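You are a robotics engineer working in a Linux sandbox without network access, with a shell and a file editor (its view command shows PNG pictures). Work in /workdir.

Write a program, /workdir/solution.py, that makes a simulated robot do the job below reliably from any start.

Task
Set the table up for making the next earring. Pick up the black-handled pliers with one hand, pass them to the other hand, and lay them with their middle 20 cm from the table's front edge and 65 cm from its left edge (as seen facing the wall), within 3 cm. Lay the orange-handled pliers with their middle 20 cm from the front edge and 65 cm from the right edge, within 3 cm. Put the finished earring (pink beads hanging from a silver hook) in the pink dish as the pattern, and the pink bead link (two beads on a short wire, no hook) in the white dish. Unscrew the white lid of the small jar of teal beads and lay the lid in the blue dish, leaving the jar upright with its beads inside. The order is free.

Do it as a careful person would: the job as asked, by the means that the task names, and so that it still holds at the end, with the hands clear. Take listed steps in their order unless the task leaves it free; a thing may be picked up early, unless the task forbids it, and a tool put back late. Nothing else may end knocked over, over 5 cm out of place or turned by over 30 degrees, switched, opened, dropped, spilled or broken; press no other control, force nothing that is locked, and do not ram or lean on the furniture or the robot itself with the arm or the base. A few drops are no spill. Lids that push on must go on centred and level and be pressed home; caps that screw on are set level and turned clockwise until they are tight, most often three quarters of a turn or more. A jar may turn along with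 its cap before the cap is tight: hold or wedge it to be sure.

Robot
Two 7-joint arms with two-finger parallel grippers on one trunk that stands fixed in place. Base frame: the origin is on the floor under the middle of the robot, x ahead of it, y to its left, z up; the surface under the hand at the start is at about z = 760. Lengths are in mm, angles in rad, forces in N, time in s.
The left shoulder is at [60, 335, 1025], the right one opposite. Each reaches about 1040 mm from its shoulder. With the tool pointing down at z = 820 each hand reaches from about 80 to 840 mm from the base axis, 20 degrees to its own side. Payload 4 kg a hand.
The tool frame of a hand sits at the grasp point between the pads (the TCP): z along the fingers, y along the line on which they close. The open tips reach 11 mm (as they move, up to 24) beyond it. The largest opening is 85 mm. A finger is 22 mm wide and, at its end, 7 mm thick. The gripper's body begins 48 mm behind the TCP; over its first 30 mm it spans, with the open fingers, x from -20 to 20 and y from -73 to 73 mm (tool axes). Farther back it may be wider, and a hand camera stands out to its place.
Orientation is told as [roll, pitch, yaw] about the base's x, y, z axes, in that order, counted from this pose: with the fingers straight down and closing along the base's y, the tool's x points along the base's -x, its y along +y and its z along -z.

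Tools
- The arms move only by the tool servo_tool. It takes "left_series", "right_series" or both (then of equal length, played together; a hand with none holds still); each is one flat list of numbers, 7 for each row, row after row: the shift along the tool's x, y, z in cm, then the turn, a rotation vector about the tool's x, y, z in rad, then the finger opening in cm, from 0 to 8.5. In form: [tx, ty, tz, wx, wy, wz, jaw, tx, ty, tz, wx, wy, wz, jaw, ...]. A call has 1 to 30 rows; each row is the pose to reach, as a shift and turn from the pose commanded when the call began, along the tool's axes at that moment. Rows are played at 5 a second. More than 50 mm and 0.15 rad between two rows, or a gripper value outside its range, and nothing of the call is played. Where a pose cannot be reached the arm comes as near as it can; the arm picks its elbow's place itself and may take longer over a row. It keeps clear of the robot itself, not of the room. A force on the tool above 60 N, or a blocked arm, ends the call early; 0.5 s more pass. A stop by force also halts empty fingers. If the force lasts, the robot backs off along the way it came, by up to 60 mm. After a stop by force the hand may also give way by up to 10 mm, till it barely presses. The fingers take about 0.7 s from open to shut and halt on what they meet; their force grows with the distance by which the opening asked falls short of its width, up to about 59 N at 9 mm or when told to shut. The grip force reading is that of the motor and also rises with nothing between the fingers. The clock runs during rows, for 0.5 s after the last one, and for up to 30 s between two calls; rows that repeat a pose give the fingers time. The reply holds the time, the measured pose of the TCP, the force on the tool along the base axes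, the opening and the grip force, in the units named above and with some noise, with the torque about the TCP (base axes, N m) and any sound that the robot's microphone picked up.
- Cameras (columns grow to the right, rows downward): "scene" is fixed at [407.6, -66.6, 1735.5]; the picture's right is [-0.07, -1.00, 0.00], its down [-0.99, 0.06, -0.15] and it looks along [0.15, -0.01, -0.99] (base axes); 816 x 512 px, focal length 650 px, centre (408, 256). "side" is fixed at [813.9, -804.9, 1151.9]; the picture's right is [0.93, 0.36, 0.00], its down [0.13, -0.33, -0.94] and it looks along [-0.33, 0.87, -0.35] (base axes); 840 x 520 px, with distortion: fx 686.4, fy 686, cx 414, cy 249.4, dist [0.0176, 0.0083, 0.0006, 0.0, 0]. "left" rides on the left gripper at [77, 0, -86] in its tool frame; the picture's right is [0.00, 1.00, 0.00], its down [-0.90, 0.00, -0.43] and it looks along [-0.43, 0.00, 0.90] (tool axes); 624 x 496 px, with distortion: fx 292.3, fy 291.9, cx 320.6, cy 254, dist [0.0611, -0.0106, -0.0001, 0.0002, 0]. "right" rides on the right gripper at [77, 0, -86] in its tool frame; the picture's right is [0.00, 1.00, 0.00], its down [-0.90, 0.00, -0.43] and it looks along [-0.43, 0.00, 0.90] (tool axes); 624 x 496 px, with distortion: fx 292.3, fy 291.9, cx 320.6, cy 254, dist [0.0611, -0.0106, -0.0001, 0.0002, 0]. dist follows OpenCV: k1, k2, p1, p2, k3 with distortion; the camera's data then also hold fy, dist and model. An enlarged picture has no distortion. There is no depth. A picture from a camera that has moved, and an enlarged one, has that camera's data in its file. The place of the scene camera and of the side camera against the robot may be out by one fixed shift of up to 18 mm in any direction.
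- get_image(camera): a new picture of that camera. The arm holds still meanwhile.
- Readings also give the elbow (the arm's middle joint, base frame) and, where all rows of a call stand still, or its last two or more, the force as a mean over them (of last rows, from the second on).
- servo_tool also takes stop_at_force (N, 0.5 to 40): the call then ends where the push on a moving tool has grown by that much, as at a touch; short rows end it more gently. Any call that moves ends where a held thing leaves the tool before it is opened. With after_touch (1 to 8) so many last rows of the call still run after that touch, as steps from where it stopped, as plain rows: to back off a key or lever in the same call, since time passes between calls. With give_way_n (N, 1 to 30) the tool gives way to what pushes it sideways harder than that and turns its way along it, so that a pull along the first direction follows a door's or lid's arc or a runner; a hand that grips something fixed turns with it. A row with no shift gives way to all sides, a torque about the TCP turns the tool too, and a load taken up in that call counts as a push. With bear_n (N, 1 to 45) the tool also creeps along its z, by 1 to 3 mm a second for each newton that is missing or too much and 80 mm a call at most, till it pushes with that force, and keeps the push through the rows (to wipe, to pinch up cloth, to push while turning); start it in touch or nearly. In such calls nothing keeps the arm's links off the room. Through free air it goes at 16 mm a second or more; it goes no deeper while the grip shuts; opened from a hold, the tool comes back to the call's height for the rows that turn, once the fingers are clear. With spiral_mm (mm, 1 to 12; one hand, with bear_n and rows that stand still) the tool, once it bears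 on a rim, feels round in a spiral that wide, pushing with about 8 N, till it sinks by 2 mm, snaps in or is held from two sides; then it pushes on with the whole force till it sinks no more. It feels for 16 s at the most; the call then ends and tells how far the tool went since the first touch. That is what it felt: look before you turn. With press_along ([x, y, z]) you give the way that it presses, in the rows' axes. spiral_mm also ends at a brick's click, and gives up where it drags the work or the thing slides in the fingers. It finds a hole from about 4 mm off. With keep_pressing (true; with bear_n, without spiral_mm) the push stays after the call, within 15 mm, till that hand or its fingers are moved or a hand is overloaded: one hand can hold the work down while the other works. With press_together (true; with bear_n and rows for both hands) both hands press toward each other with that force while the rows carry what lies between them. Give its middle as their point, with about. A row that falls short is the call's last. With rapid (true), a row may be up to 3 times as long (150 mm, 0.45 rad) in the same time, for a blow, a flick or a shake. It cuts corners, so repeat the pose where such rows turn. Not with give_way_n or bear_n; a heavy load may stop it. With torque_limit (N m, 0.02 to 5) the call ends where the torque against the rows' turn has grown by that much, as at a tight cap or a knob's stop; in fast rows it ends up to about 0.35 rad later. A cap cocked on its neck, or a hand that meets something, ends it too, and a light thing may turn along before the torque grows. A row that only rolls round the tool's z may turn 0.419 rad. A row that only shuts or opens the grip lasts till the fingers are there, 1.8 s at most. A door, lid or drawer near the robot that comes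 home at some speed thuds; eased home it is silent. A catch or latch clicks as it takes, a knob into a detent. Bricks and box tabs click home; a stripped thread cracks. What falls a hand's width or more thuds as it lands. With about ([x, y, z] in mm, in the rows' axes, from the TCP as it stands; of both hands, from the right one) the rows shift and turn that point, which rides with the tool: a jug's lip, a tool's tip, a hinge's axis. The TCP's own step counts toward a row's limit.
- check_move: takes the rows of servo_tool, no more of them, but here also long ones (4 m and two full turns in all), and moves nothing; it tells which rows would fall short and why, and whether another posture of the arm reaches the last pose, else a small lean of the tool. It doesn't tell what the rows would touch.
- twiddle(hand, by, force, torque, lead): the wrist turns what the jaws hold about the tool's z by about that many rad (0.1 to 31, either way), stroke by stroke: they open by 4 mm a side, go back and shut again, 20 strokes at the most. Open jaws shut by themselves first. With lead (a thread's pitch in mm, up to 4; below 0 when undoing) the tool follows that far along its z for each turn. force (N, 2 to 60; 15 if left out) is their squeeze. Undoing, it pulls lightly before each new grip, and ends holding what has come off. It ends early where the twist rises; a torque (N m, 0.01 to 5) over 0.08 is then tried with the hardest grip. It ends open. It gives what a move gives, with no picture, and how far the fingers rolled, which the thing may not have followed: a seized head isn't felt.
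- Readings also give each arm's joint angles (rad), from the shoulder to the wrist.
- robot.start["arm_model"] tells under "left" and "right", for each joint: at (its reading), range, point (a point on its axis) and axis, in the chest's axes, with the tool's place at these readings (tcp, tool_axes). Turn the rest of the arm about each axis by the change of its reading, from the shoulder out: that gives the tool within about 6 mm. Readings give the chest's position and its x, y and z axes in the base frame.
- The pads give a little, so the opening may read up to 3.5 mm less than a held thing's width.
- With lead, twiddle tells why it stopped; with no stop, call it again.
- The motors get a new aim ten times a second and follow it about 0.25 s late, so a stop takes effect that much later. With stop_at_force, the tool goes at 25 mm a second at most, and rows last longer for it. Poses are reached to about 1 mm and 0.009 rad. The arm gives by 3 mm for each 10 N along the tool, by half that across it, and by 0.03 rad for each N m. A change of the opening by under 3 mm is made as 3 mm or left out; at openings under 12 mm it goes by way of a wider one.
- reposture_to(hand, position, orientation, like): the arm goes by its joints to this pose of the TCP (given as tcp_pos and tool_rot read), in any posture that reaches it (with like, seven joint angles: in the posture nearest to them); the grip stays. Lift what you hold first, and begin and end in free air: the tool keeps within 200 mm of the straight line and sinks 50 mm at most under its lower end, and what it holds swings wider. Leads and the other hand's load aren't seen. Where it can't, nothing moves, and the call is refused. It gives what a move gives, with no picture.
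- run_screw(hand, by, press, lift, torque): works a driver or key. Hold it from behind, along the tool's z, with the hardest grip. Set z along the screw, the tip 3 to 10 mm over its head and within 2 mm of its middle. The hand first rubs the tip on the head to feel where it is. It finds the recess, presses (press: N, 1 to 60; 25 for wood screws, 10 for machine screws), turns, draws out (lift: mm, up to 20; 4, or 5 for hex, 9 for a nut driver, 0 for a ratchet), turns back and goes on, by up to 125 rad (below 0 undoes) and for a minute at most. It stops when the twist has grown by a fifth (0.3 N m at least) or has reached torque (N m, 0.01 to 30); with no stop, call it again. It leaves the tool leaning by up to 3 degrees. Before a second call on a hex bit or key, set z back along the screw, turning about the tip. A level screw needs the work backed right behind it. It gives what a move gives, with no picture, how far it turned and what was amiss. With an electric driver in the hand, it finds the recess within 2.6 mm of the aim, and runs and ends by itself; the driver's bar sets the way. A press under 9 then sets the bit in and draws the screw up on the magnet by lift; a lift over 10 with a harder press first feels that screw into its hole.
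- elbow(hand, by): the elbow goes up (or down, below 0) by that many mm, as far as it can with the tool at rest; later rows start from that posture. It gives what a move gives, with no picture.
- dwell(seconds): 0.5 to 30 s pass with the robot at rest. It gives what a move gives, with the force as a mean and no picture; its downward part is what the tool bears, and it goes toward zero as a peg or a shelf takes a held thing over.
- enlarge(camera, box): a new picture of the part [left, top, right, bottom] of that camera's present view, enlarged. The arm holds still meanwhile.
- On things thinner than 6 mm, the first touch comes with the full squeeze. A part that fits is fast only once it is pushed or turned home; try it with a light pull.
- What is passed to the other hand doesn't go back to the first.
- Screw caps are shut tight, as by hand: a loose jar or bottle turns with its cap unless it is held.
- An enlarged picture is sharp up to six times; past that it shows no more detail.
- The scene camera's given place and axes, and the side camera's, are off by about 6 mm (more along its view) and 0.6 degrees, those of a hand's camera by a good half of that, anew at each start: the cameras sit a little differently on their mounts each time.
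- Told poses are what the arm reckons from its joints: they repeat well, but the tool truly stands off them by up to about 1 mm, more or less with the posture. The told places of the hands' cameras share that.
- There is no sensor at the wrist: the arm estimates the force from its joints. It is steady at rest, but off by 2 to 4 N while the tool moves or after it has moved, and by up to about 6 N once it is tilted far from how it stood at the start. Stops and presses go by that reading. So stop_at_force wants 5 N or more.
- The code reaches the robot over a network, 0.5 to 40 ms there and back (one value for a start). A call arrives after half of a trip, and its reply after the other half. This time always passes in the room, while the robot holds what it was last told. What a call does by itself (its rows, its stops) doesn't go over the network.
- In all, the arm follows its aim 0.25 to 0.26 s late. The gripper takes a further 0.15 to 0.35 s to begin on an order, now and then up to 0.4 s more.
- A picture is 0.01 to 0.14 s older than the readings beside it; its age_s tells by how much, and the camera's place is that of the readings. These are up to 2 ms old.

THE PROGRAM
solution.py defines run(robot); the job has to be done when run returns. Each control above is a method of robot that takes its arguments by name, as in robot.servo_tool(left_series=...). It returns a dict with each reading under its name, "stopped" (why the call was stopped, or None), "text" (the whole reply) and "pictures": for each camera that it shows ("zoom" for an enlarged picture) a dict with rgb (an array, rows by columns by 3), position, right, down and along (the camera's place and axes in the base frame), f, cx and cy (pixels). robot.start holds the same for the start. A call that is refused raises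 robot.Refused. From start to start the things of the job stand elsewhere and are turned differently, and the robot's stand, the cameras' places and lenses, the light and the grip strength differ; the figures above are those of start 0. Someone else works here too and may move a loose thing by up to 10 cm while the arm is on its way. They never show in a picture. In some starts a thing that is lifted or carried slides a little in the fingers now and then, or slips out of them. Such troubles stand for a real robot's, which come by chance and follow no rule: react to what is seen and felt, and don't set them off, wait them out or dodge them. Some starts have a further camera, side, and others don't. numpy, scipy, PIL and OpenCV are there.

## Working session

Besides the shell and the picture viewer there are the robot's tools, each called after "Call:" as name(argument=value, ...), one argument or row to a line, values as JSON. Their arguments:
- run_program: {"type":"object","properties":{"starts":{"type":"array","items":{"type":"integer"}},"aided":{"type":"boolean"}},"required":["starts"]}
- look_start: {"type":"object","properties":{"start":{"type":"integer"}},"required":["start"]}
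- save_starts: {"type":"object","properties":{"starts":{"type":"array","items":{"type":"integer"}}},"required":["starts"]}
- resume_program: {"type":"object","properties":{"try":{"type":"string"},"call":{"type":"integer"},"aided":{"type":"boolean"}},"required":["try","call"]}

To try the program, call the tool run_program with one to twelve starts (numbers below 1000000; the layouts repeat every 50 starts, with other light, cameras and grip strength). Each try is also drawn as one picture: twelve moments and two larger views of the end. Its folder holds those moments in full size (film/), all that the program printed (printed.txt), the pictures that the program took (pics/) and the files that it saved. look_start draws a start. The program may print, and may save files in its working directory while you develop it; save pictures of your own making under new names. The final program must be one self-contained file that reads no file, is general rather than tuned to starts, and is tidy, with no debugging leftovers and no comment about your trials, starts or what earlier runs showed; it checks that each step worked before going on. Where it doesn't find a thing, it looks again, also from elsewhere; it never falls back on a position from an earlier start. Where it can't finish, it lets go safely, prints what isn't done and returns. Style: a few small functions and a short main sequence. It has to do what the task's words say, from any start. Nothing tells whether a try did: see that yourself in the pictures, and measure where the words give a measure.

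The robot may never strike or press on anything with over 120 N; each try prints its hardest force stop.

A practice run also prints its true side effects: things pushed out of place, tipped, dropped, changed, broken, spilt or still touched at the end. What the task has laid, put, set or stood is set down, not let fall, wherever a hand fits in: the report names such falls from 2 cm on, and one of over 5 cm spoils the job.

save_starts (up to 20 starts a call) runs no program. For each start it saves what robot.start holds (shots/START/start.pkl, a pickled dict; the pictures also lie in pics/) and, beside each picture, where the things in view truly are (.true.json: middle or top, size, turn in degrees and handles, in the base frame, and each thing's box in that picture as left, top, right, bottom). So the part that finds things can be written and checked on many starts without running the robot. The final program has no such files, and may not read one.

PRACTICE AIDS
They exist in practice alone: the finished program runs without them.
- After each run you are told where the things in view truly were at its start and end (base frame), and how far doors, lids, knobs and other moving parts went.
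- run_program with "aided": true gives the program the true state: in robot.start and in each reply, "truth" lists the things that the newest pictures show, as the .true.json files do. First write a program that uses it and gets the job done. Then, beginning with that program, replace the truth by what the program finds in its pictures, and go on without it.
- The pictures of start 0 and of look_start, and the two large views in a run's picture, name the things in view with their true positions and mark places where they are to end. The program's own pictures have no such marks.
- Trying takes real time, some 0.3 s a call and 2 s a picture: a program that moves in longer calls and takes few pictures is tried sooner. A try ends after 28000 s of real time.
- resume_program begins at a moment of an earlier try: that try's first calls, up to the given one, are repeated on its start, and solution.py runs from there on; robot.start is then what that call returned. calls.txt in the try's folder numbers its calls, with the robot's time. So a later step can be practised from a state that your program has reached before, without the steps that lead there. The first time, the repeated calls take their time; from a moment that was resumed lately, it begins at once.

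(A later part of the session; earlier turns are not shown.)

Call:
run_program(
  starts=[35,36,37,38,39,5,10,11,57,170,214,316],
)

```text
start 35: the program ran to its end; ended at 378 s after 304 calls; force stops 0; side effects: none; picture: runs/017_start35/film.png
truly, at the start (base frame, mm): flat-nose pliers middle [839.0, 36.0, 765.0], turned -90.0 degrees; work table top [750.0, 100.0, 760.0], turned -90.0 degrees; round-nose pliers middle [750.0, 4.0, 766.0], turned -90.0 degrees; bead earring middle [638.0, -8.0, 761.0], turned 177.0 degrees; sorting dish middle [810.0, -160.0, 772.0], turned -90.0 degrees; bead link middle [794.0, 196.0, 763.0], turned 114.0 degrees; sorting dish middle [679.0, -134.0, 772.0], turned -63.0 degrees; teal bead jar middle [580.0, -140.0, 789.0], turned -90.0 degrees; sorting dish middle [570.0, -17.0, 772.0], turned -86.0 degrees; jar lid middle [580.0, -140.0, 815.0], turned -90.0 degrees; ear hook middle [693.0, 255.0, 761.0], turned -35.0 degrees; head pin middle [676.0, 313.0, 761.0], turned 169.0 degrees; ear hook middle [705.0, 176.0, 761.0], turned -29.0 degrees; ear hook middle [733.0, 237.0, 761.0], turned -151.0 degrees; ear hook middle [721.0, 150.0, 761.0], turned -5.0 degrees; ear hook middle [737.0, 241.0, 761.0], turned -1.0 degrees
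truly, at the end (base frame, mm): flat-nose pliers middle [553.0, 210.0, 765.0], turned 67.0 degrees; work table top [750.0, 100.0, 760.0], turned -90.0 degrees; round-nose pliers middle [551.0, -7.0, 766.0], turned -148.0 degrees; sorting dish middle [810.0, -160.0, 772.0], turned -90.0 degrees; bead link middle [678.0, -135.0, 767.0], turned 84.0 degrees; sorting dish middle [679.0, -134.0, 772.0], turned -63.0 degrees; teal bead jar middle [578.0, -138.0, 789.0], turned -87.0 degrees; sorting dish middle [597.0, -48.0, 772.0], turned -89.0 degrees; kitchen scale tare button middle [624.0, 665.0, 779.0], slid to -0.0 (shut 0.0, open 2.0); sponge middle [680.0, -430.0, 776.0]; water jug middle [730.0, -575.0, 832.0], turned -70.0 degrees; kitchen scale middle [710.0, 720.0, 769.0], turned -90.0 degrees; brass bangle middle [720.0, -320.0, 762.0], turned -90.0 degrees
truly, parts that move: kitchen scale tare button slides from 0 (shut) to 2 (open) mm: -0 at the start, -0 to -0 on the way, -0 at the end; bead drop turns from -125 (shut) to 125 (open) degrees: -101.7 at the start, -101.7 to -7.3 on the way, -18.7 at the end; round-nose pliers handle turns from 0 (shut) to 15 (open) degrees: -0 at the start, -0 to -0 on the way, -0 at the end; cleaner start key slides from 0 (shut) to 2 (open) mm: -0 at the start, -0 to -0 on the way, -0 at the end; pin end turns from 0 (shut) to 85 (open) degrees: 0 at the start, 0 to 0 on the way, 0 at the end; flat-nose pliers handle turns from 0 (shut) to 24 (open) degrees: -0 at the start, -0 to -0 on the way, -0 at the end

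start 36: the program ran to its end; ended at 541 s after 401 calls; force stops 0; side effects: none; picture: runs/017_start36/film.png
truly, at the start (base frame, mm): flat-nose pliers middle [739.0, 36.0, 765.0], turned -90.0 degrees; work table top [650.0, 100.0, 760.0], turned -90.0 degrees; round-nose pliers middle [663.0, 7.0, 766.0], turned -90.0 degrees; bead earring middle [797.0, 126.0, 761.0], turned 115.0 degrees; sorting dish middle [574.0, -45.0, 772.0], turned 99.0 degrees; bead link middle [694.0, 196.0, 763.0], turned 114.0 degrees; sorting dish middle [492.0, -238.0, 772.0], turned -101.0 degrees; teal bead jar middle [480.0, -140.0, 789.0], turned -90.0 degrees; sorting dish middle [301.0, 73.0, 772.0], turned 32.0 degrees; jar lid middle [480.0, -140.0, 815.0], turned -90.0 degrees; brass bangle middle [620.0, -320.0, 762.0], turned -90.0 degrees; steel bangle middle [650.0, -235.0, 762.0], turned -90.0 degrees; sponge middle [580.0, -430.0, 776.0]; ear hook middle [605.0, 176.0, 761.0], turned -29.0 degrees; ear hook middle [621.0, 119.0, 761.0], turned 9.0 degrees; ear hook middle [621.0, 150.0, 761.0], turned -5.0 degrees
truly, at the end (base frame, mm): flat-nose pliers middle [448.0, 212.0, 765.0], turned 82.0 degrees; work table top [650.0, 100.0, 760.0], turned -90.0 degrees; round-nose pliers middle [456.0, -7.0, 766.0], turned -118.0 degrees; bead earring middle [579.0, -44.0, 765.0], turned 34.0 degrees; sorting dish middle [574.0, -45.0, 772.0], turned 99.0 degrees; bead link middle [496.0, -236.0, 767.0], turned 31.0 degrees; sorting dish middle [492.0, -238.0, 772.0], turned -101.0 degrees; teal bead jar middle [483.0, -140.0, 789.0], turned -88.0 degrees; sorting dish middle [303.0, 72.0, 772.0], turned 32.0 degrees; kitchen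 scale tare button middle [524.0, 665.0, 779.0], slid to -0.0 (shut 0.0, open 2.0); water jug middle [630.0, -575.0, 832.0], turned -70.0 degrees; sponge middle [580.0, -430.0, 776.0]; kitchen scale middle [610.0, 720.0, 769.0], turned -90.0 degrees; brass bangle middle [620.0, -320.0, 762.0], turned -90.0 degrees; head pin middle [568.0, 314.0, 761.0], turned 160.0 degrees; head pin middle [572.0, 314.0, 761.0], turned 164.0 degrees
truly, parts that move: kitchen scale tare button slides from 0 (shut) to 2 (open) mm: -0 at the start, -0 to -0 on the way, -0 at the end; cleaner start key slides from 0 (shut) to 2 (open) mm: -0 at the start, -0 to -0 on the way, -0 at the end; flat-nose pliers handle turns from 0 (shut) to 24 (open) degrees: -0 at the start, -0 to -0 on the way, -0 at the end; bead drop turns from -125 (shut) to 125 (open) degrees: -101.7 at the start, -101.7 to -9 on the way, -9 at the end; round-nose pliers handle turns from 0 (shut) to 15 (open) degrees: -0 at the start, -0 to -0 on the way, -0 at the end
trouble: the lid is not where it should be
trouble: the lid is not where it should be
trouble: the lid is not where it should be

start 37: the program ran to its end; ended at 333 s after 282 calls; force stops 0; side effects: none; picture: runs/017_start37/film.png
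truly, at the start (base frame, mm): flat-nose pliers middle [839.0, 86.0, 765.0], turned -90.0 degrees; work table top [750.0, 150.0, 760.0], turned -90.0 degrees; round-nose pliers middle [750.0, 33.0, 766.0], turned -90.0 degrees; sorting dish middle [810.0, -110.0, 772.0], turned -90.0 degrees; bead link middle [794.0, 246.0, 763.0], turned 114.0 degrees; sorting dish middle [487.0, -111.0, 772.0], turned 114.0 degrees; teal bead jar middle [580.0, -90.0, 789.0], turned -90.0 degrees; sorting dish middle [513.0, 185.0, 772.0], turned -36.0 degrees; jar lid middle [580.0, -90.0, 815.0], turned -90.0 degrees; round-nose pliers handle middle [724.0, 29.0, 766.0], turned to -0.0 degrees (shut 0.0, open 15.0); sponge middle [680.0, -380.0, 776.0]; brass bangle middle [720.0, -270.0, 762.0], turned -90.0 degrees
truly, at the end (base frame, mm): flat-nose pliers middle [563.0, 271.0, 765.0], turned 65.0 degrees; work table top [750.0, 150.0, 760.0], turned -90.0 degrees; round-nose pliers middle [557.0, 47.0, 766.0], turned -84.0 degrees; sorting dish middle [810.0, -110.0, 772.0], turned -90.0 degrees; bead link middle [488.0, -109.0, 767.0], turned 56.0 degrees; sorting dish middle [487.0, -111.0, 772.0], turned 114.0 degrees; teal bead jar middle [583.0, -91.0, 789.0], turned -91.0 degrees; sorting dish middle [513.0, 184.0, 772.0], turned -36.0 degrees; kitchen scale tare button middle [624.0, 715.0, 779.0], slid to -0.0 (shut 0.0, open 2.0); water jug middle [730.0, -525.0, 832.0], turned -70.0 degrees; sponge middle [680.0, -380.0, 776.0]; kitchen scale middle [710.0, 770.0, 769.0], turned -90.0 degrees; brass bangle middle [720.0, -270.0, 762.0], turned -90.0 degrees
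truly, parts that move: round-nose pliers handle turns from 0 (shut) to 15 (open) degrees: -0 at the start, -0 to -0 on the way, -0 at the end; kitchen scale tare button slides from 0 (shut) to 2 (open) mm: -0 at the start, -0 to -0 on the way, -0 at the end; cleaner start key slides from 0 (shut) to 2 (open) mm: -0 at the start, -0 to -0 on the way, -0 at the end; bead drop turns from -125 (shut) to 125 (open) degrees: -101.7 at the start, -101.7 to 20.9 on the way, 20.4 at the end; flat-nose pliers handle turns from 0 (shut) to 24 (open) degrees: -0 at the start, -0 to -0 on the way, -0 at the end; pin end turns from 0 (shut) to 85 (open) degrees: 0 at the start, 0 to 0 on the way, 0 at the end

start 38: the program ran to its end; ended at 399 s after 293 calls; force stops 0; side effects: none; picture: runs/017_start38/film.png
truly, at the start (base frame, mm): flat-nose pliers middle [739.0, 36.0, 765.0], turned -90.0 degrees; work table top [650.0, 100.0, 760.0], turned -90.0 degrees; round-nose pliers middle [563.0, 29.0, 766.0], turned -90.0 degrees; bead earring middle [614.0, 45.0, 761.0], turned -135.0 degrees; sorting dish middle [710.0, -160.0, 772.0], turned -90.0 degrees; bead link middle [694.0, 196.0, 763.0], turned 114.0 degrees; sorting dish middle [458.0, -284.0, 772.0], turned -93.0 degrees; teal bead jar middle [480.0, -140.0, 789.0], turned -90.0 degrees; sorting dish middle [391.0, -35.0, 772.0], turned 49.0 degrees; jar lid middle [480.0, -140.0, 815.0], turned -90.0 degrees; ear hook middle [593.0, 255.0, 761.0], turned -35.0 degrees; round-nose pliers handle middle [537.0, 25.0, 766.0], turned to -0.0 degrees (shut 0.0, open 15.0); bead drop middle [618.0, 59.0, 763.0], turned to -101.7 degrees (shut -125.0, open 125.0); steel bangle middle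 [650.0, -235.0, 762.0], turned -90.0 degrees; brass bangle middle [620.0, -320.0, 762.0], turned -90.0 degrees; flat-nose pliers handle middle [734.0, 75.0, 764.0], turned to -0.0 degrees (shut 0.0, open 24.0)
truly, at the end (base frame, mm): flat-nose pliers middle [452.0, 214.0, 765.0], turned 80.0 degrees; work table top [650.0, 100.0, 760.0], turned -90.0 degrees; round-nose pliers middle [445.0, -2.0, 766.0], turned 122.0 degrees; sorting dish middle [710.0, -160.0, 772.0], turned -90.0 degrees; bead link middle [461.0, -282.0, 767.0], turned 16.0 degrees; sorting dish middle [458.0, -284.0, 772.0], turned -93.0 degrees; teal bead jar middle [480.0, -138.0, 789.0], turned -90.0 degrees; sorting dish middle [392.0, -35.0, 772.0], turned 49.0 degrees; kitchen scale tare button middle [524.0, 665.0, 779.0], slid to -0.0 (shut 0.0, open 2.0); water jug middle [630.0, -575.0, 832.0], turned -70.0 degrees; sponge middle [580.0, -430.0, 776.0]; kitchen scale middle [610.0, 720.0, 769.0], turned -90.0 degrees; brass bangle middle [620.0, -320.0, 762.0], turned -90.0 degrees; steel bangle middle [650.0, -235.0, 762.0], turned -90.0 degrees; teardrop pendant mould middle [750.0, 630.0, 764.0], turned -90.0 degrees; cleaner start key middle [786.0, -466.0, 802.0], slid to -0.0 (shut 0.0, open 2.0)
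truly, parts that move: round-nose pliers handle turns from 0 (shut) to 15 (open) degrees: -0 at the start, -0 to -0 on the way, -0 at the end; bead drop turns from -125 (shut) to 125 (open) degrees: -101.7 at the start, -101.7 to -12.4 on the way, -14.2 at the end; flat-nose pliers handle turns from 0 (shut) to 24 (open) degrees: -0 at the start, -0 to -0 on the way, -0 at the end; kitchen scale tare button slides from 0 (shut) to 2 (open) mm: -0 at the start, -0 to -0 on the way, -0 at the end; cleaner start key slides from 0 (shut) to 2 (open) mm: -0 at the start, -0 to -0 on the way, -0 at the end; hook eye turns from 0 (shut) to 70 (open) degrees: -0 at the start, -0 to -0 on the way, -0 at the end; pin end turns from 0 (shut) to 85 (open) degrees: -0 at the start, -0 to -0 on the way, -0 at the end; cleaner time key slides from 0 (shut) to 2 (open) mm: -0 at the start, -0 to -0 on the way, -0 at the end

start 39: the program ran to its end; ended at 354 s after 282 calls; force stops 0; side effects: none; picture: runs/017_start39/film.png
truly, at the start (base frame, mm): flat-nose pliers middle [789.0, 36.0, 765.0], turned -90.0 degrees; work table top [700.0, 100.0, 760.0], turned -90.0 degrees; round-nose pliers middle [712.0, -9.0, 766.0], turned -90.0 degrees; bead earring middle [575.0, 206.0, 761.0], turned -131.0 degrees; sorting dish middle [579.0, -273.0, 772.0], turned -78.0 degrees; bead link middle [744.0, 196.0, 763.0], turned 114.0 degrees; sorting dish middle [650.0, -150.0, 772.0], turned -90.0 degrees; teal bead jar middle [530.0, -140.0, 789.0], turned -90.0 degrees; sorting dish middle [411.0, 56.0, 772.0], turned -159.0 degrees; bead drop middle [577.0, 220.0, 763.0], turned to -101.7 degrees (shut -125.0, open 125.0); jar lid middle [530.0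, -140.0, 815.0], turned -90.0 degrees; head pin middle [635.0, 316.0, 761.0], turned 178.0 degrees; head pin middle [639.0, 313.0, 761.0], turned -178.0 degrees; head pin middle [643.0, 314.0, 761.0], turned -174.0 degrees; round-nose pliers handle middle [686.0, -13.0, 766.0], turned to -0.0 degrees (shut 0.0, open 15.0); steel bangle middle [700.0, -235.0, 762.0], turned -90.0 degrees
truly, at the end (base frame, mm): flat-nose pliers middle [503.0, 208.0, 765.0], turned 68.0 degrees; work table top [700.0, 100.0, 760.0], turned -90.0 degrees; round-nose pliers middle [506.0, 2.0, 766.0], turned -83.0 degrees; sorting dish middle [579.0, -273.0, 772.0], turned -78.0 degrees; bead link middle [650.0, -149.0, 767.0], turned 36.0 degrees; sorting dish middle [650.0, -150.0, 772.0], turned -90.0 degrees; teal bead jar middle [531.0, -139.0, 789.0], turned -90.0 degrees; sorting dish middle [411.0, 55.0, 772.0], turned -159.0 degrees; kitchen scale tare button middle [574.0, 665.0, 779.0], slid to -0.0 (shut 0.0, open 2.0); sponge middle [630.0, -430.0, 776.0]; water jug middle [680.0, -575.0, 832.0], turned -70.0 degrees; kitchen scale middle [660.0, 720.0, 769.0], turned -90.0 degrees; brass bangle middle [670.0, -320.0, 762.0], turned -90.0 degrees
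truly, parts that move: bead drop turns from -125 (shut) to 125 (open) degrees: -101.7 at the start, -125 to -97.7 on the way, -124.4 at the end; round-nose pliers handle turns from 0 (shut) to 15 (open) degrees: -0 at the start, -0 to -0 on the way, -0 at the end; kitchen scale tare button slides from 0 (shut) to 2 (open) mm: -0 at the start, -0 to -0 on the way, -0 at the end; cleaner start key slides from 0 (shut) to 2 (open) mm: -0 at the start, -0 to -0 on the way, -0 at the end; cleaner time key slides from 0 (shut) to 2 (open) mm: -0 at the start, -0 to -0 on the way, -0 at the end; flat-nose pliers handle turns from 0 (shut) to 24 (open) degrees: -0 at the start, -0 to -0 on the way, -0 at the end

start 5: the program ran to its end; ended at 390 s after 309 calls; force stops 0; side effects: none; picture: runs/017_start5/film.png
truly, at the start (base frame, mm): flat-nose pliers middle [739.0, 36.0, 765.0], turned -90.0 degrees; work table top [650.0, 100.0, 760.0], turned -90.0 degrees; round-nose pliers middle [535.0, 14.0, 766.0], turned -90.0 degrees; bead earring middle [490.0, 92.0, 761.0], turned 169.0 degrees; sorting dish middle [710.0, -160.0, 772.0], turned -90.0 degrees; bead link middle [694.0, 196.0, 763.0], turned 114.0 degrees; sorting dish middle [389.0, -142.0, 772.0], turned 117.0 degrees; teal bead jar middle [480.0, -140.0, 789.0], turned -90.0 degrees; sorting dish middle [370.0, 34.0, 772.0], turned 43.0 degrees; jar lid middle [480.0, -140.0, 815.0], turned -90.0 degrees; brass bangle middle [620.0, -320.0, 762.0], turned -90.0 degrees; steel bangle middle [650.0, -235.0, 762.0], turned -90.0 degrees; ear hook middle [593.0, 255.0, 761.0], turned -35.0 degrees; head pin middle [568.0, 314.0, 761.0], turned 160.0 degrees; head pin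 middle [572.0, 314.0, 761.0], turned 164.0 degrees; head pin middle [576.0, 313.0, 761.0], turned 169.0 degrees
truly, at the end (base frame, mm): flat-nose pliers middle [451.0, 211.0, 765.0], turned 82.0 degrees; work table top [650.0, 100.0, 760.0], turned -90.0 degrees; round-nose pliers middle [454.0, -7.0, 766.0], turned -99.0 degrees; bead earring middle [701.0, -165.0, 765.0], turned 168.0 degrees; sorting dish middle [710.0, -160.0, 772.0], turned -90.0 degrees; bead link middle [392.0, -141.0, 767.0], turned 32.0 degrees; sorting dish middle [389.0, -142.0, 772.0], turned 117.0 degrees; teal bead jar middle [482.0, -140.0, 789.0], turned -90.0 degrees; sorting dish middle [370.0, 33.0, 772.0], turned 43.0 degrees; kitchen scale tare button middle [524.0, 665.0, 779.0], slid to -0.0 (shut 0.0, open 2.0); water jug middle [630.0, -575.0, 832.0], turned -70.0 degrees; sponge middle [580.0, -430.0, 776.0]; kitchen scale middle [610.0, 720.0, 769.0], turned -90.0 degrees; brass bangle middle [620.0, -320.0, 762.0], turned -90.0 degrees; head pin middle [568.0, 314.0, 761.0], turned 160.0 degrees; head pin middle [572.0, 314.0, 761.0], turned 164.0 degrees
truly, parts that move: kitchen scale tare button slides from 0 (shut) to 2 (open) mm: -0 at the start, -0 to -0 on the way, -0 at the end; round-nose pliers handle turns from 0 (shut) to 15 (open) degrees: -0 at the start, -0 to -0 on the way, -0 at the end; bead drop turns from -125 (shut) to 125 (open) degrees: -101.7 at the start, -125 to -100.1 on the way, -123.9 at the end; flat-nose pliers handle turns from 0 (shut) to 24 (open) degrees: -0 at the start, -0 to -0 on the way, -0 at the end
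trouble: stopped in row 4 (right hand): the held thing left the tool;

start 10: the program ran to its end; ended at 368 s after 291 calls; force stops 0; side effects: none; picture: runs/017_start10/film.png
truly, at the start (base frame, mm): flat-nose pliers middle [789.0, 86.0, 765.0], turned -90.0 degrees; work table top [700.0, 150.0, 760.0], turned -90.0 degrees; round-nose pliers middle [711.0, 33.0, 766.0], turned -90.0 degrees; bead earring middle [568.0, 340.0, 761.0], turned 33.0 degrees; sorting dish middle [631.0, -33.0, 772.0], turned -1.0 degrees; bead link middle [744.0, 246.0, 763.0], turned 114.0 degrees; sorting dish middle [558.0, -218.0, 772.0], turned -125.0 degrees; teal bead jar middle [530.0, -90.0, 789.0], turned -90.0 degrees; sorting dish middle [475.0, 31.0, 772.0], turned -75.0 degrees; jar lid middle [530.0, -90.0, 815.0], turned -90.0 degrees; bead drop middle [562.0, 327.0, 763.0], turned to -101.7 degrees (shut -125.0, open 125.0); ear hook middle [643.0, 305.0, 761.0], turned -35.0 degrees; head pin middle [618.0, 364.0, 761.0], turned 160.0 degrees; head pin middle [622.0, 364.0, 761.0], turned 164.0 degrees; head pin middle [626.0, 363.0, 761.0], turned 169.0 degrees; head pin middle [631.0, 363.0, 761.0], turned 174.0 degrees
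truly, at the end (base frame, mm): flat-nose pliers middle [502.0, 262.0, 765.0], turned 81.0 degrees; work table top [700.0, 150.0, 760.0], turned -90.0 degrees; round-nose pliers middle [510.0, 59.0, 766.0], turned -40.0 degrees; bead earring middle [629.0, -30.0, 768.0], turned -124.0 degrees; sorting dish middle [631.0, -33.0, 772.0], turned -1.0 degrees; bead link middle [559.0, -216.0, 767.0], turned 62.0 degrees; sorting dish middle [558.0, -218.0, 772.0], turned -125.0 degrees; teal bead jar middle [531.0, -92.0, 789.0], turned -91.0 degrees; sorting dish middle [436.0, 9.0, 772.0], turned -72.0 degrees; water jug middle [680.0, -525.0, 832.0], turned -70.0 degrees; sponge middle [630.0, -380.0, 776.0]; head pin middle [618.0, 364.0, 761.0], turned 160.0 degrees; head pin middle [622.0, 364.0, 761.0], turned 164.0 degrees; head pin middle [626.0, 363.0, 761.0], turned 169.0 degrees; head pin middle [631.0, 363.0, 761.0], turned 174.0 degrees; head pin middle [635.0, 366.0, 761.0], turned 178.0 degrees
truly, parts that move: bead drop turns from -125 (shut) to 125 (open) degrees: -101.7 at the start, -101.7 to -1.2 on the way, -1.2 at the end; kitchen scale tare button slides from 0 (shut) to 2 (open) mm: -0 at the start, -0 to -0 on the way, -0 at the end; round-nose pliers handle turns from 0 (shut) to 15 (open) degrees: -0 at the start, -0 to -0 on the way, -0 at the end; flat-nose pliers handle turns from 0 (shut) to 24 (open) degrees: -0 at the start, -0 to -0 on the way, -0 at the end

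start 11: the program ran to its end; ended at 642 s after 569 calls; force stops 0; side effects: none; picture: runs/017_start11/film.png
truly, at the start (base frame, mm): flat-nose pliers middle [839.0, 86.0, 765.0], turned -90.0 degrees; work table top [750.0, 150.0, 760.0], turned -90.0 degrees; round-nose pliers middle [749.0, 48.0, 766.0], turned -90.0 degrees; sorting dish middle [810.0, -110.0, 772.0], turned -90.0 degrees; bead link middle [794.0, 246.0, 763.0], turned 114.0 degrees; sorting dish middle [593.0, -217.0, 772.0], turned -156.0 degrees; teal bead jar middle [580.0, -90.0, 789.0], turned -90.0 degrees; sorting dish middle [522.0, 5.0, 772.0], turned 91.0 degrees; jar lid middle [580.0, -90.0, 815.0], turned -90.0 degrees; ear hook middle [705.0, 226.0, 761.0], turned -29.0 degrees; steel bangle middle [750.0, -185.0, 762.0], turned -90.0 degrees; brass bangle middle [720.0, -270.0, 762.0], turned -90.0 degrees; ear hook middle [720.0, 195.0, 761.0], turned -92.0 degrees; ear hook middle [737.0, 291.0, 761.0], turned -1.0 degrees; ear hook middle [720.0, 169.0, 761.0], turned -166.0 degrees; sponge middle [680.0, -380.0, 776.0]
truly, at the end (base frame, mm): flat-nose pliers middle [552.0, 260.0, 765.0], turned 67.0 degrees; work table top [750.0, 150.0, 760.0], turned -90.0 degrees; round-nose pliers middle [541.0, 32.0, 787.0], turned -152.0 degrees; sorting dish middle [811.0, -111.0, 772.0], turned -90.0 degrees; bead link middle [593.0, -220.0, 767.0], turned 31.0 degrees; sorting dish middle [593.0, -217.0, 772.0], turned -156.0 degrees; teal bead jar middle [581.0, -91.0, 789.0], turned -90.0 degrees; sorting dish middle [578.0, 54.0, 772.0], turned 97.0 degrees; kitchen scale tare button middle [624.0, 715.0, 779.0], slid to -0.0 (shut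 0.0, open 2.0); water jug middle [730.0, -525.0, 832.0], turned -70.0 degrees; sponge middle [680.0, -380.0, 776.0]; kitchen scale middle [710.0, 770.0, 769.0], turned -90.0 degrees; brass bangle middle [720.0, -270.0, 762.0], turned -90.0 degrees
truly, parts that move: round-nose pliers handle turns from 0 (shut) to 15 (open) degrees: -0 at the start, -0 to -0 on the way, -0 at the end; kitchen scale tare button slides from 0 (shut) to 2 (open) mm: -0 at the start, -0 to -0 on the way, -0 at the end; cleaner start key slides from 0 (shut) to 2 (open) mm: -0 at the start, -0 to -0 on the way, -0 at the end; bead drop turns from -125 (shut) to 125 (open) degrees: -101.7 at the start, -101.7 to -7.5 on the way, -7.5 at the end; flat-nose pliers handle turns from 0 (shut) to 24 (open) degrees: -0 at the start, -0 to -0 on the way, -0 at the end; pin end turns from 0 (shut) to 85 (open) degrees: 0 at the start, 0 to 0 on the way, 0 at the end; cleaner time key slides from 0 (shut) to 2 (open) mm: -0 at the start, -0 to -0 on the way, -0 at the end; phone side button slides from 0 (shut) to 1 (open) mm: -0 at the start, -0 to -0 on the way, -0 at the end
trouble: something is in the way
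trouble: the blue dish was not found
trouble: the blue dish was not found
trouble: the blue dish was not found
trouble: the blue dish was not found
trouble: the blue dish was not found
trouble: the blue dish was not found
trouble: the blue dish was not found
trouble: the blue dish was not found
trouble: the blue dish was not found
trouble: the blue dish was not found
trouble: the blue dish was not found
trouble: the blue dish was not found
trouble: the blue dish was not found
Not done: unscrew the lid and lay it in the blue dish

start 57: the program ran to its end; ended at 462 s after 362 calls; force stops 0; side effects: none; picture: runs/017_start57/film.png
truly, at the start (base frame, mm): flat-nose pliers middle [739.0, 86.0, 765.0], turned -90.0 degrees; work table top [650.0, 150.0, 760.0], turned -90.0 degrees; round-nose pliers middle [662.0, 32.0, 766.0], turned -90.0 degrees; sorting dish middle [710.0, -110.0, 772.0], turned -90.0 degrees; bead link middle [694.0, 246.0, 763.0], turned 114.0 degrees; sorting dish middle [438.0, -184.0, 772.0], turned 7.0 degrees; teal bead jar middle [480.0, -90.0, 789.0], turned -90.0 degrees; sorting dish middle [453.0, 181.0, 772.0], turned -7.0 degrees; jar lid middle [480.0, -90.0, 815.0], turned -90.0 degrees; brass bangle middle [620.0, -270.0, 762.0], turned -90.0 degrees; steel bangle middle [650.0, -185.0, 762.0], turned -90.0 degrees; ear hook middle [592.0, 305.0, 761.0], turned -35.0 degrees; ear hook middle [621.0, 200.0, 761.0], turned -5.0 degrees; ear hook middle [620.0, 195.0, 761.0], turned -92.0 degrees; ear hook middle [621.0, 170.0, 761.0], turned 9.0 degrees; sponge middle [580.0, -380.0, 776.0]
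truly, at the end (base frame, mm): flat-nose pliers middle [458.0, 273.0, 765.0], turned 95.0 degrees; work table top [650.0, 150.0, 760.0], turned -90.0 degrees; round-nose pliers middle [453.0, 43.0, 766.0], turned 167.0 degrees; sorting dish middle [710.0, -110.0, 772.0], turned -90.0 degrees; bead link middle [439.0, -183.0, 767.0], turned 46.0 degrees; sorting dish middle [438.0, -184.0, 772.0], turned 7.0 degrees; teal bead jar middle [482.0, -90.0, 789.0], turned -91.0 degrees; sorting dish middle [452.0, 181.0, 772.0], turned -7.0 degrees; water jug middle [630.0, -525.0, 832.0], turned -70.0 degrees; sponge middle [580.0, -380.0, 776.0]; kitchen scale middle [610.0, 770.0, 769.0], turned -90.0 degrees; brass bangle middle [620.0, -270.0, 762.0], turned -90.0 degrees; cleaner start key middle [786.0, -416.0, 802.0], slid to -0.0 (shut 0.0, open 2.0); flat-nose pliers handle middle [467.0, 235.0, 764.0], turned to -0.0 degrees (shut 0.0, open 24.0); teardrop pendant mould middle [750.0, 680.0, 764.0], turned -90.0 degrees; cleaner time key middle [786.0, -344.0, 802.0], slid to -0.0 (shut 0.0, open 2.0)
truly, parts that move: round-nose pliers handle turns from 0 (shut) to 15 (open) degrees: -0 at the start, -0 to -0 on the way, -0 at the end; cleaner time key slides from 0 (shut) to 2 (open) mm: -0 at the start, -0 to -0 on the way, -0 at the end; kitchen scale tare button slides from 0 (shut) to 2 (open) mm: -0 at the start, -0 to -0 on the way, -0 at the end; cleaner start key slides from 0 (shut) to 2 (open) mm: -0 at the start, -0 to -0 on the way, -0 at the end; flat-nose pliers handle turns from 0 (shut) to 24 (open) degrees: -0 at the start, -0 to -0 on the way, -0 at the end; bead drop turns from -125 (shut) to 125 (open) degrees: -101.7 at the start, -125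 to 125 on the way, 0.3 at the end; pin end turns from 0 (shut) to 85 (open) degrees: 0 at the start, 0 to 0 on the way, 0 at the end
trouble: the fingers closed on nothing
trouble: stopped in row 1 (left hand): the held thing left the tool; 
trouble: the fingers closed on nothing

start 170: the program ran to its end; ended at 1197 s after 1112 calls; force stops 0; side effects: none; picture: runs/017_start170/film.png
truly, at the start (base frame, mm): flat-nose pliers middle [739.0, 36.0, 765.0], turned -90.0 degrees; work table top [650.0, 100.0, 760.0], turned -90.0 degrees; round-nose pliers middle [615.0, 27.0, 766.0], turned -90.0 degrees; bead earring middle [753.0, 129.0, 761.0], turned 129.0 degrees; sorting dish middle [556.0, -224.0, 772.0], turned 9.0 degrees; bead link middle [694.0, 196.0, 763.0], turned 114.0 degrees; sorting dish middle [396.0, -144.0, 772.0], turned -104.0 degrees; teal bead jar middle [480.0, -140.0, 789.0], turned -90.0 degrees; sorting dish middle [518.0, -12.0, 772.0], turned 102.0 degrees; jar lid middle [480.0, -140.0, 815.0], turned -90.0 degrees; ear hook middle [605.0, 176.0, 761.0], turned -29.0 degrees; ear hook middle [621.0, 119.0, 761.0], turned 9.0 degrees; ear hook middle [621.0, 150.0, 761.0], turned -5.0 degrees; ear hook middle [620.0, 145.0, 761.0], turned -92.0 degrees; round-nose pliers handle middle [589.0, 23.0, 766.0], turned to -0.0 degrees (shut 0.0, open 15.0); ear hook middle [620.0, 119.0, 761.0], turned -166.0 degrees
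truly, at the end (base frame, mm): flat-nose pliers middle [451.0, 211.0, 765.0], turned 80.0 degrees; work table top [650.0, 100.0, 760.0], turned -90.0 degrees; round-nose pliers middle [452.0, -7.0, 766.0], turned -128.0 degrees; bead earring middle [511.0, 84.0, 762.0], turned -134.0 degrees; sorting dish middle [556.0, -224.0, 772.0], turned 9.0 degrees; bead link middle [562.0, -223.0, 767.0], turned 63.0 degrees; sorting dish middle [397.0, -145.0, 772.0], turned -104.0 degrees; teal bead jar middle [480.0, -137.0, 789.0], turned -90.0 degrees; sorting dish middle [516.0, -11.0, 772.0], turned 102.0 degrees; water jug middle [630.0, -575.0, 832.0], turned -70.0 degrees; sponge middle [580.0, -430.0, 776.0]; brass bangle middle [620.0, -320.0, 762.0], turned -90.0 degrees; steel bangle middle [650.0, -235.0, 762.0], turned -90.0 degrees; cleaner start key middle [786.0, -466.0, 802.0], slid to -0.0 (shut 0.0, open 2.0); cleaner time key middle [786.0, -394.0, 802.0], slid to -0.0 (shut 0.0, open 2.0); ear hook middle [593.0, 255.0, 761.0], turned -35.0 degrees
truly, parts that move: round-nose pliers handle turns from 0 (shut) to 15 (open) degrees: -0 at the start, -0 to -0 on the way, -0 at the end; cleaner time key slides from 0 (shut) to 2 (open) mm: -0 at the start, -0 to -0 on the way, -0 at the end; cleaner start key slides from 0 (shut) to 2 (open) mm: -0 at the start, -0 to -0 on the way, -0 at the end; kitchen scale tare button slides from 0 (shut) to 2 (open) mm: -0 at the start, -0 to -0 on the way, -0 at the end; pin end turns from 0 (shut) to 85 (open) degrees: -0 at the start, -0 to -0 on the way, -0 at the end; bead drop turns from -125 (shut) to 125 (open) degrees: -101.7 at the start, -124.2 to 19.7 on the way, 10.1 at the end; flat-nose pliers handle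 turns from 0 (shut) to 24 (open) degrees: -0 at the start, -0 to 0.3 on the way, -0 at the end; pin end turns from 0 (shut) to 85 (open) degrees: 0 at the start, 0 to 0 on the way, 0 at the end
trouble: the fingers closed on nothing
trouble: the fingers closed on nothing
trouble: something is in the way
trouble: something is in the way
trouble: something is in the way
trouble: something is in the way
trouble: something is in the way
trouble: something is in the way
trouble: something is in the way
trouble: something is in the way
trouble: something is in the way
trouble: something is in the way
trouble: something is in the way
trouble: something is in the way
trouble: something is in the way
trouble: something is in the way
trouble: something is in the way
trouble: something is in the way
trouble: something is in the way
trouble: something is in the way
trouble: something is in the way
trouble: something is in the way
trouble: something is in the way
trouble: something is in the way
trouble: something is in the way
trouble: something is in the way
trouble: something is in the way
trouble: something is in the way
trouble: something is in the way
trouble: something is in the way
trouble: something is in the way
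trouble: something is in the way
trouble: something is in the way
trouble: something is in the way
trouble: something is in the way
trouble: something is in the way
trouble: something is in the way
trouble: something is in the way
trouble: something is in the way
trouble: something is in the way
trouble: something is in the way
trouble: something is in the way
trouble: something is in the way
trouble: something is in the way
trouble: something is in the way
trouble: something is in the way
trouble: something is in the way
trouble: something is in the way
trouble: something is in the way
trouble: something is in the way
trouble: something is in the way
trouble: something is in the way
trouble: something is in the way
trouble: something is in the way
trouble: something is in the way
trouble: something is in the way
Not done: put the bead link in the white dish

start 214: the program ran to its end; ended at 397 s after 316 calls; force stops 0; side effects: none; picture: runs/017_start214/film.png
truly, at the start (base frame, mm): flat-nose pliers middle [739.0, 36.0, 765.0], turned -90.0 degrees; work table top [650.0, 100.0, 760.0], turned -90.0 degrees; round-nose pliers middle [551.0, -14.0, 766.0], turned -90.0 degrees; bead earring middle [602.0, 76.0, 761.0], turned -157.0 degrees; sorting dish middle [710.0, -160.0, 772.0], turned -90.0 degrees; bead link middle [694.0, 196.0, 763.0], turned 114.0 degrees; sorting dish middle [473.0, -289.0, 772.0], turned 153.0 degrees; teal bead jar middle [480.0, -140.0, 789.0], turned -90.0 degrees; sorting dish middle [454.0, 260.0, 772.0], turned 53.0 degrees; jar lid middle [480.0, -140.0, 815.0], turned -90.0 degrees; ear hook middle [593.0, 255.0, 761.0], turned -35.0 degrees; ear hook middle [605.0, 176.0, 761.0],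 turned -29.0 degrees; head pin middle [568.0, 314.0, 761.0], turned 160.0 degrees; head pin middle [572.0, 314.0, 761.0], turned 164.0 degrees; head pin middle [576.0, 313.0, 761.0], turned 169.0 degrees; head pin middle [581.0, 313.0, 761.0], turned 174.0 degrees
truly, at the end (base frame, mm): flat-nose pliers middle [447.0, 182.0, 765.0], turned -86.0 degrees; work table top [650.0, 100.0, 760.0], turned -90.0 degrees; round-nose pliers middle [457.0, -1.0, 766.0], turned -103.0 degrees; sorting dish middle [710.0, -160.0, 772.0], turned -90.0 degrees; bead link middle [472.0, -289.0, 767.0], turned 29.0 degrees; sorting dish middle [473.0, -289.0, 772.0], turned 153.0 degrees; teal bead jar middle [479.0, -138.0, 789.0], turned -90.0 degrees; sorting dish middle [453.0, 274.0, 772.0], turned 51.0 degrees; kitchen scale tare button middle [524.0, 665.0, 779.0], slid to -0.0 (shut 0.0, open 2.0); water jug middle [630.0, -575.0, 832.0], turned -70.0 degrees; sponge middle [580.0, -430.0, 776.0]; kitchen scale middle [610.0, 720.0, 769.0], turned -90.0 degrees; brass bangle middle [620.0, -320.0, 762.0], turned -90.0 degrees; jar lid middle [453.0, 276.0, 770.0], turned -160.0 degrees; head pin middle [568.0, 314.0, 761.0], turned 160.0 degrees; head pin middle [572.0, 314.0, 761.0], turned 164.0 degrees
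truly, parts that move: kitchen scale tare button slides from 0 (shut) to 2 (open) mm: -0 at the start, -0 to -0 on the way, -0 at the end; round-nose pliers handle turns from 0 (shut) to 15 (open) degrees: -0 at the start, -0 to -0 on the way, -0 at the end; cleaner start key slides from 0 (shut) to 2 (open) mm: -0 at the start, -0 to -0 on the way, -0 at the end; bead drop turns from -125 (shut) to 125 (open) degrees: -101.7 at the start, -101.7 to -9.5 on the way, -12.2 at the end; flat-nose pliers handle turns from 0 (shut) to 24 (open) degrees: -0 at the start, -0 to -0 on the way, -0 at the end; hook eye turns from 0 (shut) to 70 (open) degrees: -0 at the start, -0 to -0 on the way, -0 at the end; hook eye turns from 0 (shut) to 70 (open) degrees: -0 at the start, -0 to -0 on the way, -0 at the end; hook eye turns from 0 (shut) to 70 (open) degrees: -0 at the start, -0 to -0 on the way, -0 at the end

start 316: the program ran to its end; ended at 346 s after 279 calls; force stops 0; side effects: none; picture: runs/017_start316/film.png
truly, at the start (base frame, mm): flat-nose pliers middle [839.0, 86.0, 765.0], turned -90.0 degrees; work table top [750.0, 150.0, 760.0], turned -90.0 degrees; round-nose pliers middle [712.0, 65.0, 766.0], turned -90.0 degrees; sorting dish middle [717.0, -95.0, 772.0], turned -86.0 degrees; bead link middle [794.0, 246.0, 763.0], turned 114.0 degrees; sorting dish middle [554.0, -172.0, 772.0], turned -89.0 degrees; teal bead jar middle [580.0, -90.0, 789.0], turned -90.0 degrees; sorting dish middle [509.0, 313.0, 772.0], turned -119.0 degrees; jar lid middle [580.0, -90.0, 815.0], turned -90.0 degrees; brass bangle middle [720.0, -270.0, 762.0], turned -90.0 degrees; sponge middle [680.0, -380.0, 776.0]; ear hook middle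 [693.0, 305.0, 761.0], turned -35.0 degrees; head pin middle [668.0, 364.0, 761.0], turned 160.0 degrees; head pin middle [672.0, 364.0, 761.0], turned 164.0 degrees; head pin middle [676.0, 363.0, 761.0], turned 169.0 degrees; head pin middle [681.0, 363.0, 761.0], turned 174.0 degrees
truly, at the end (base frame, mm): flat-nose pliers middle [562.0, 257.0, 765.0], turned 67.0 degrees; work table top [750.0, 150.0, 760.0], turned -90.0 degrees; round-nose pliers middle [555.0, 49.0, 766.0], turned -115.0 degrees; sorting dish middle [717.0, -95.0, 772.0], turned -86.0 degrees; bead link middle [559.0, -167.0, 767.0], turned 20.0 degrees; sorting dish middle [554.0, -172.0, 772.0], turned -89.0 degrees; teal bead jar middle [585.0, -89.0, 789.0], turned -76.0 degrees; sorting dish middle [508.0, 314.0, 772.0], turned -119.0 degrees; kitchen scale tare button middle [624.0, 715.0, 779.0], slid to -0.0 (shut 0.0, open 2.0); water jug middle [730.0, -525.0, 832.0], turned -70.0 degrees; sponge middle [680.0, -380.0, 776.0]; jar lid middle [506.0, 312.0, 770.0], turned 78.0 degrees; head pin middle [668.0, 364.0, 761.0], turned 160.0 degrees; head pin middle [672.0, 364.0, 761.0], turned 164.0 degrees; head pin middle [676.0, 363.0, 761.0], turned 169.0 degrees; head pin middle [681.0, 363.0, 761.0], turned 174.0 degrees
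truly, parts that move: kitchen scale tare button slides from 0 (shut) to 2 (open) mm: -0 at the start, -0 to -0 on the way, -0 at the end; round-nose pliers handle turns from 0 (shut) to 15 (open) degrees: -0 at the start, -0 to -0 on the way, -0 at the end; cleaner start key slides from 0 (shut) to 2 (open) mm: -0 at the start, -0 to -0 on the way, -0 at the end; flat-nose pliers handle turns from 0 (shut) to 24 (open) degrees: -0 at the start, -0 to -0 on the way, -0 at the end; bead drop turns from -125 (shut) to 125 (open) degrees: -101.7 at the start, -101.7 to -7.7 on the way, -19.8 at the end; pin end turns from 0 (shut) to 85 (open) degrees: 0 at the start, 0 to 0 on the way, 0 at the end; pin end turns from 0 (shut) to 85 (open) degrees: 0 at the start, 0 to 0 on the way, 0 at the end; pin end turns from 0 (shut) to 85 (open) degrees: 0 at the start, 0 to 0 on the way, 0 at the end
```

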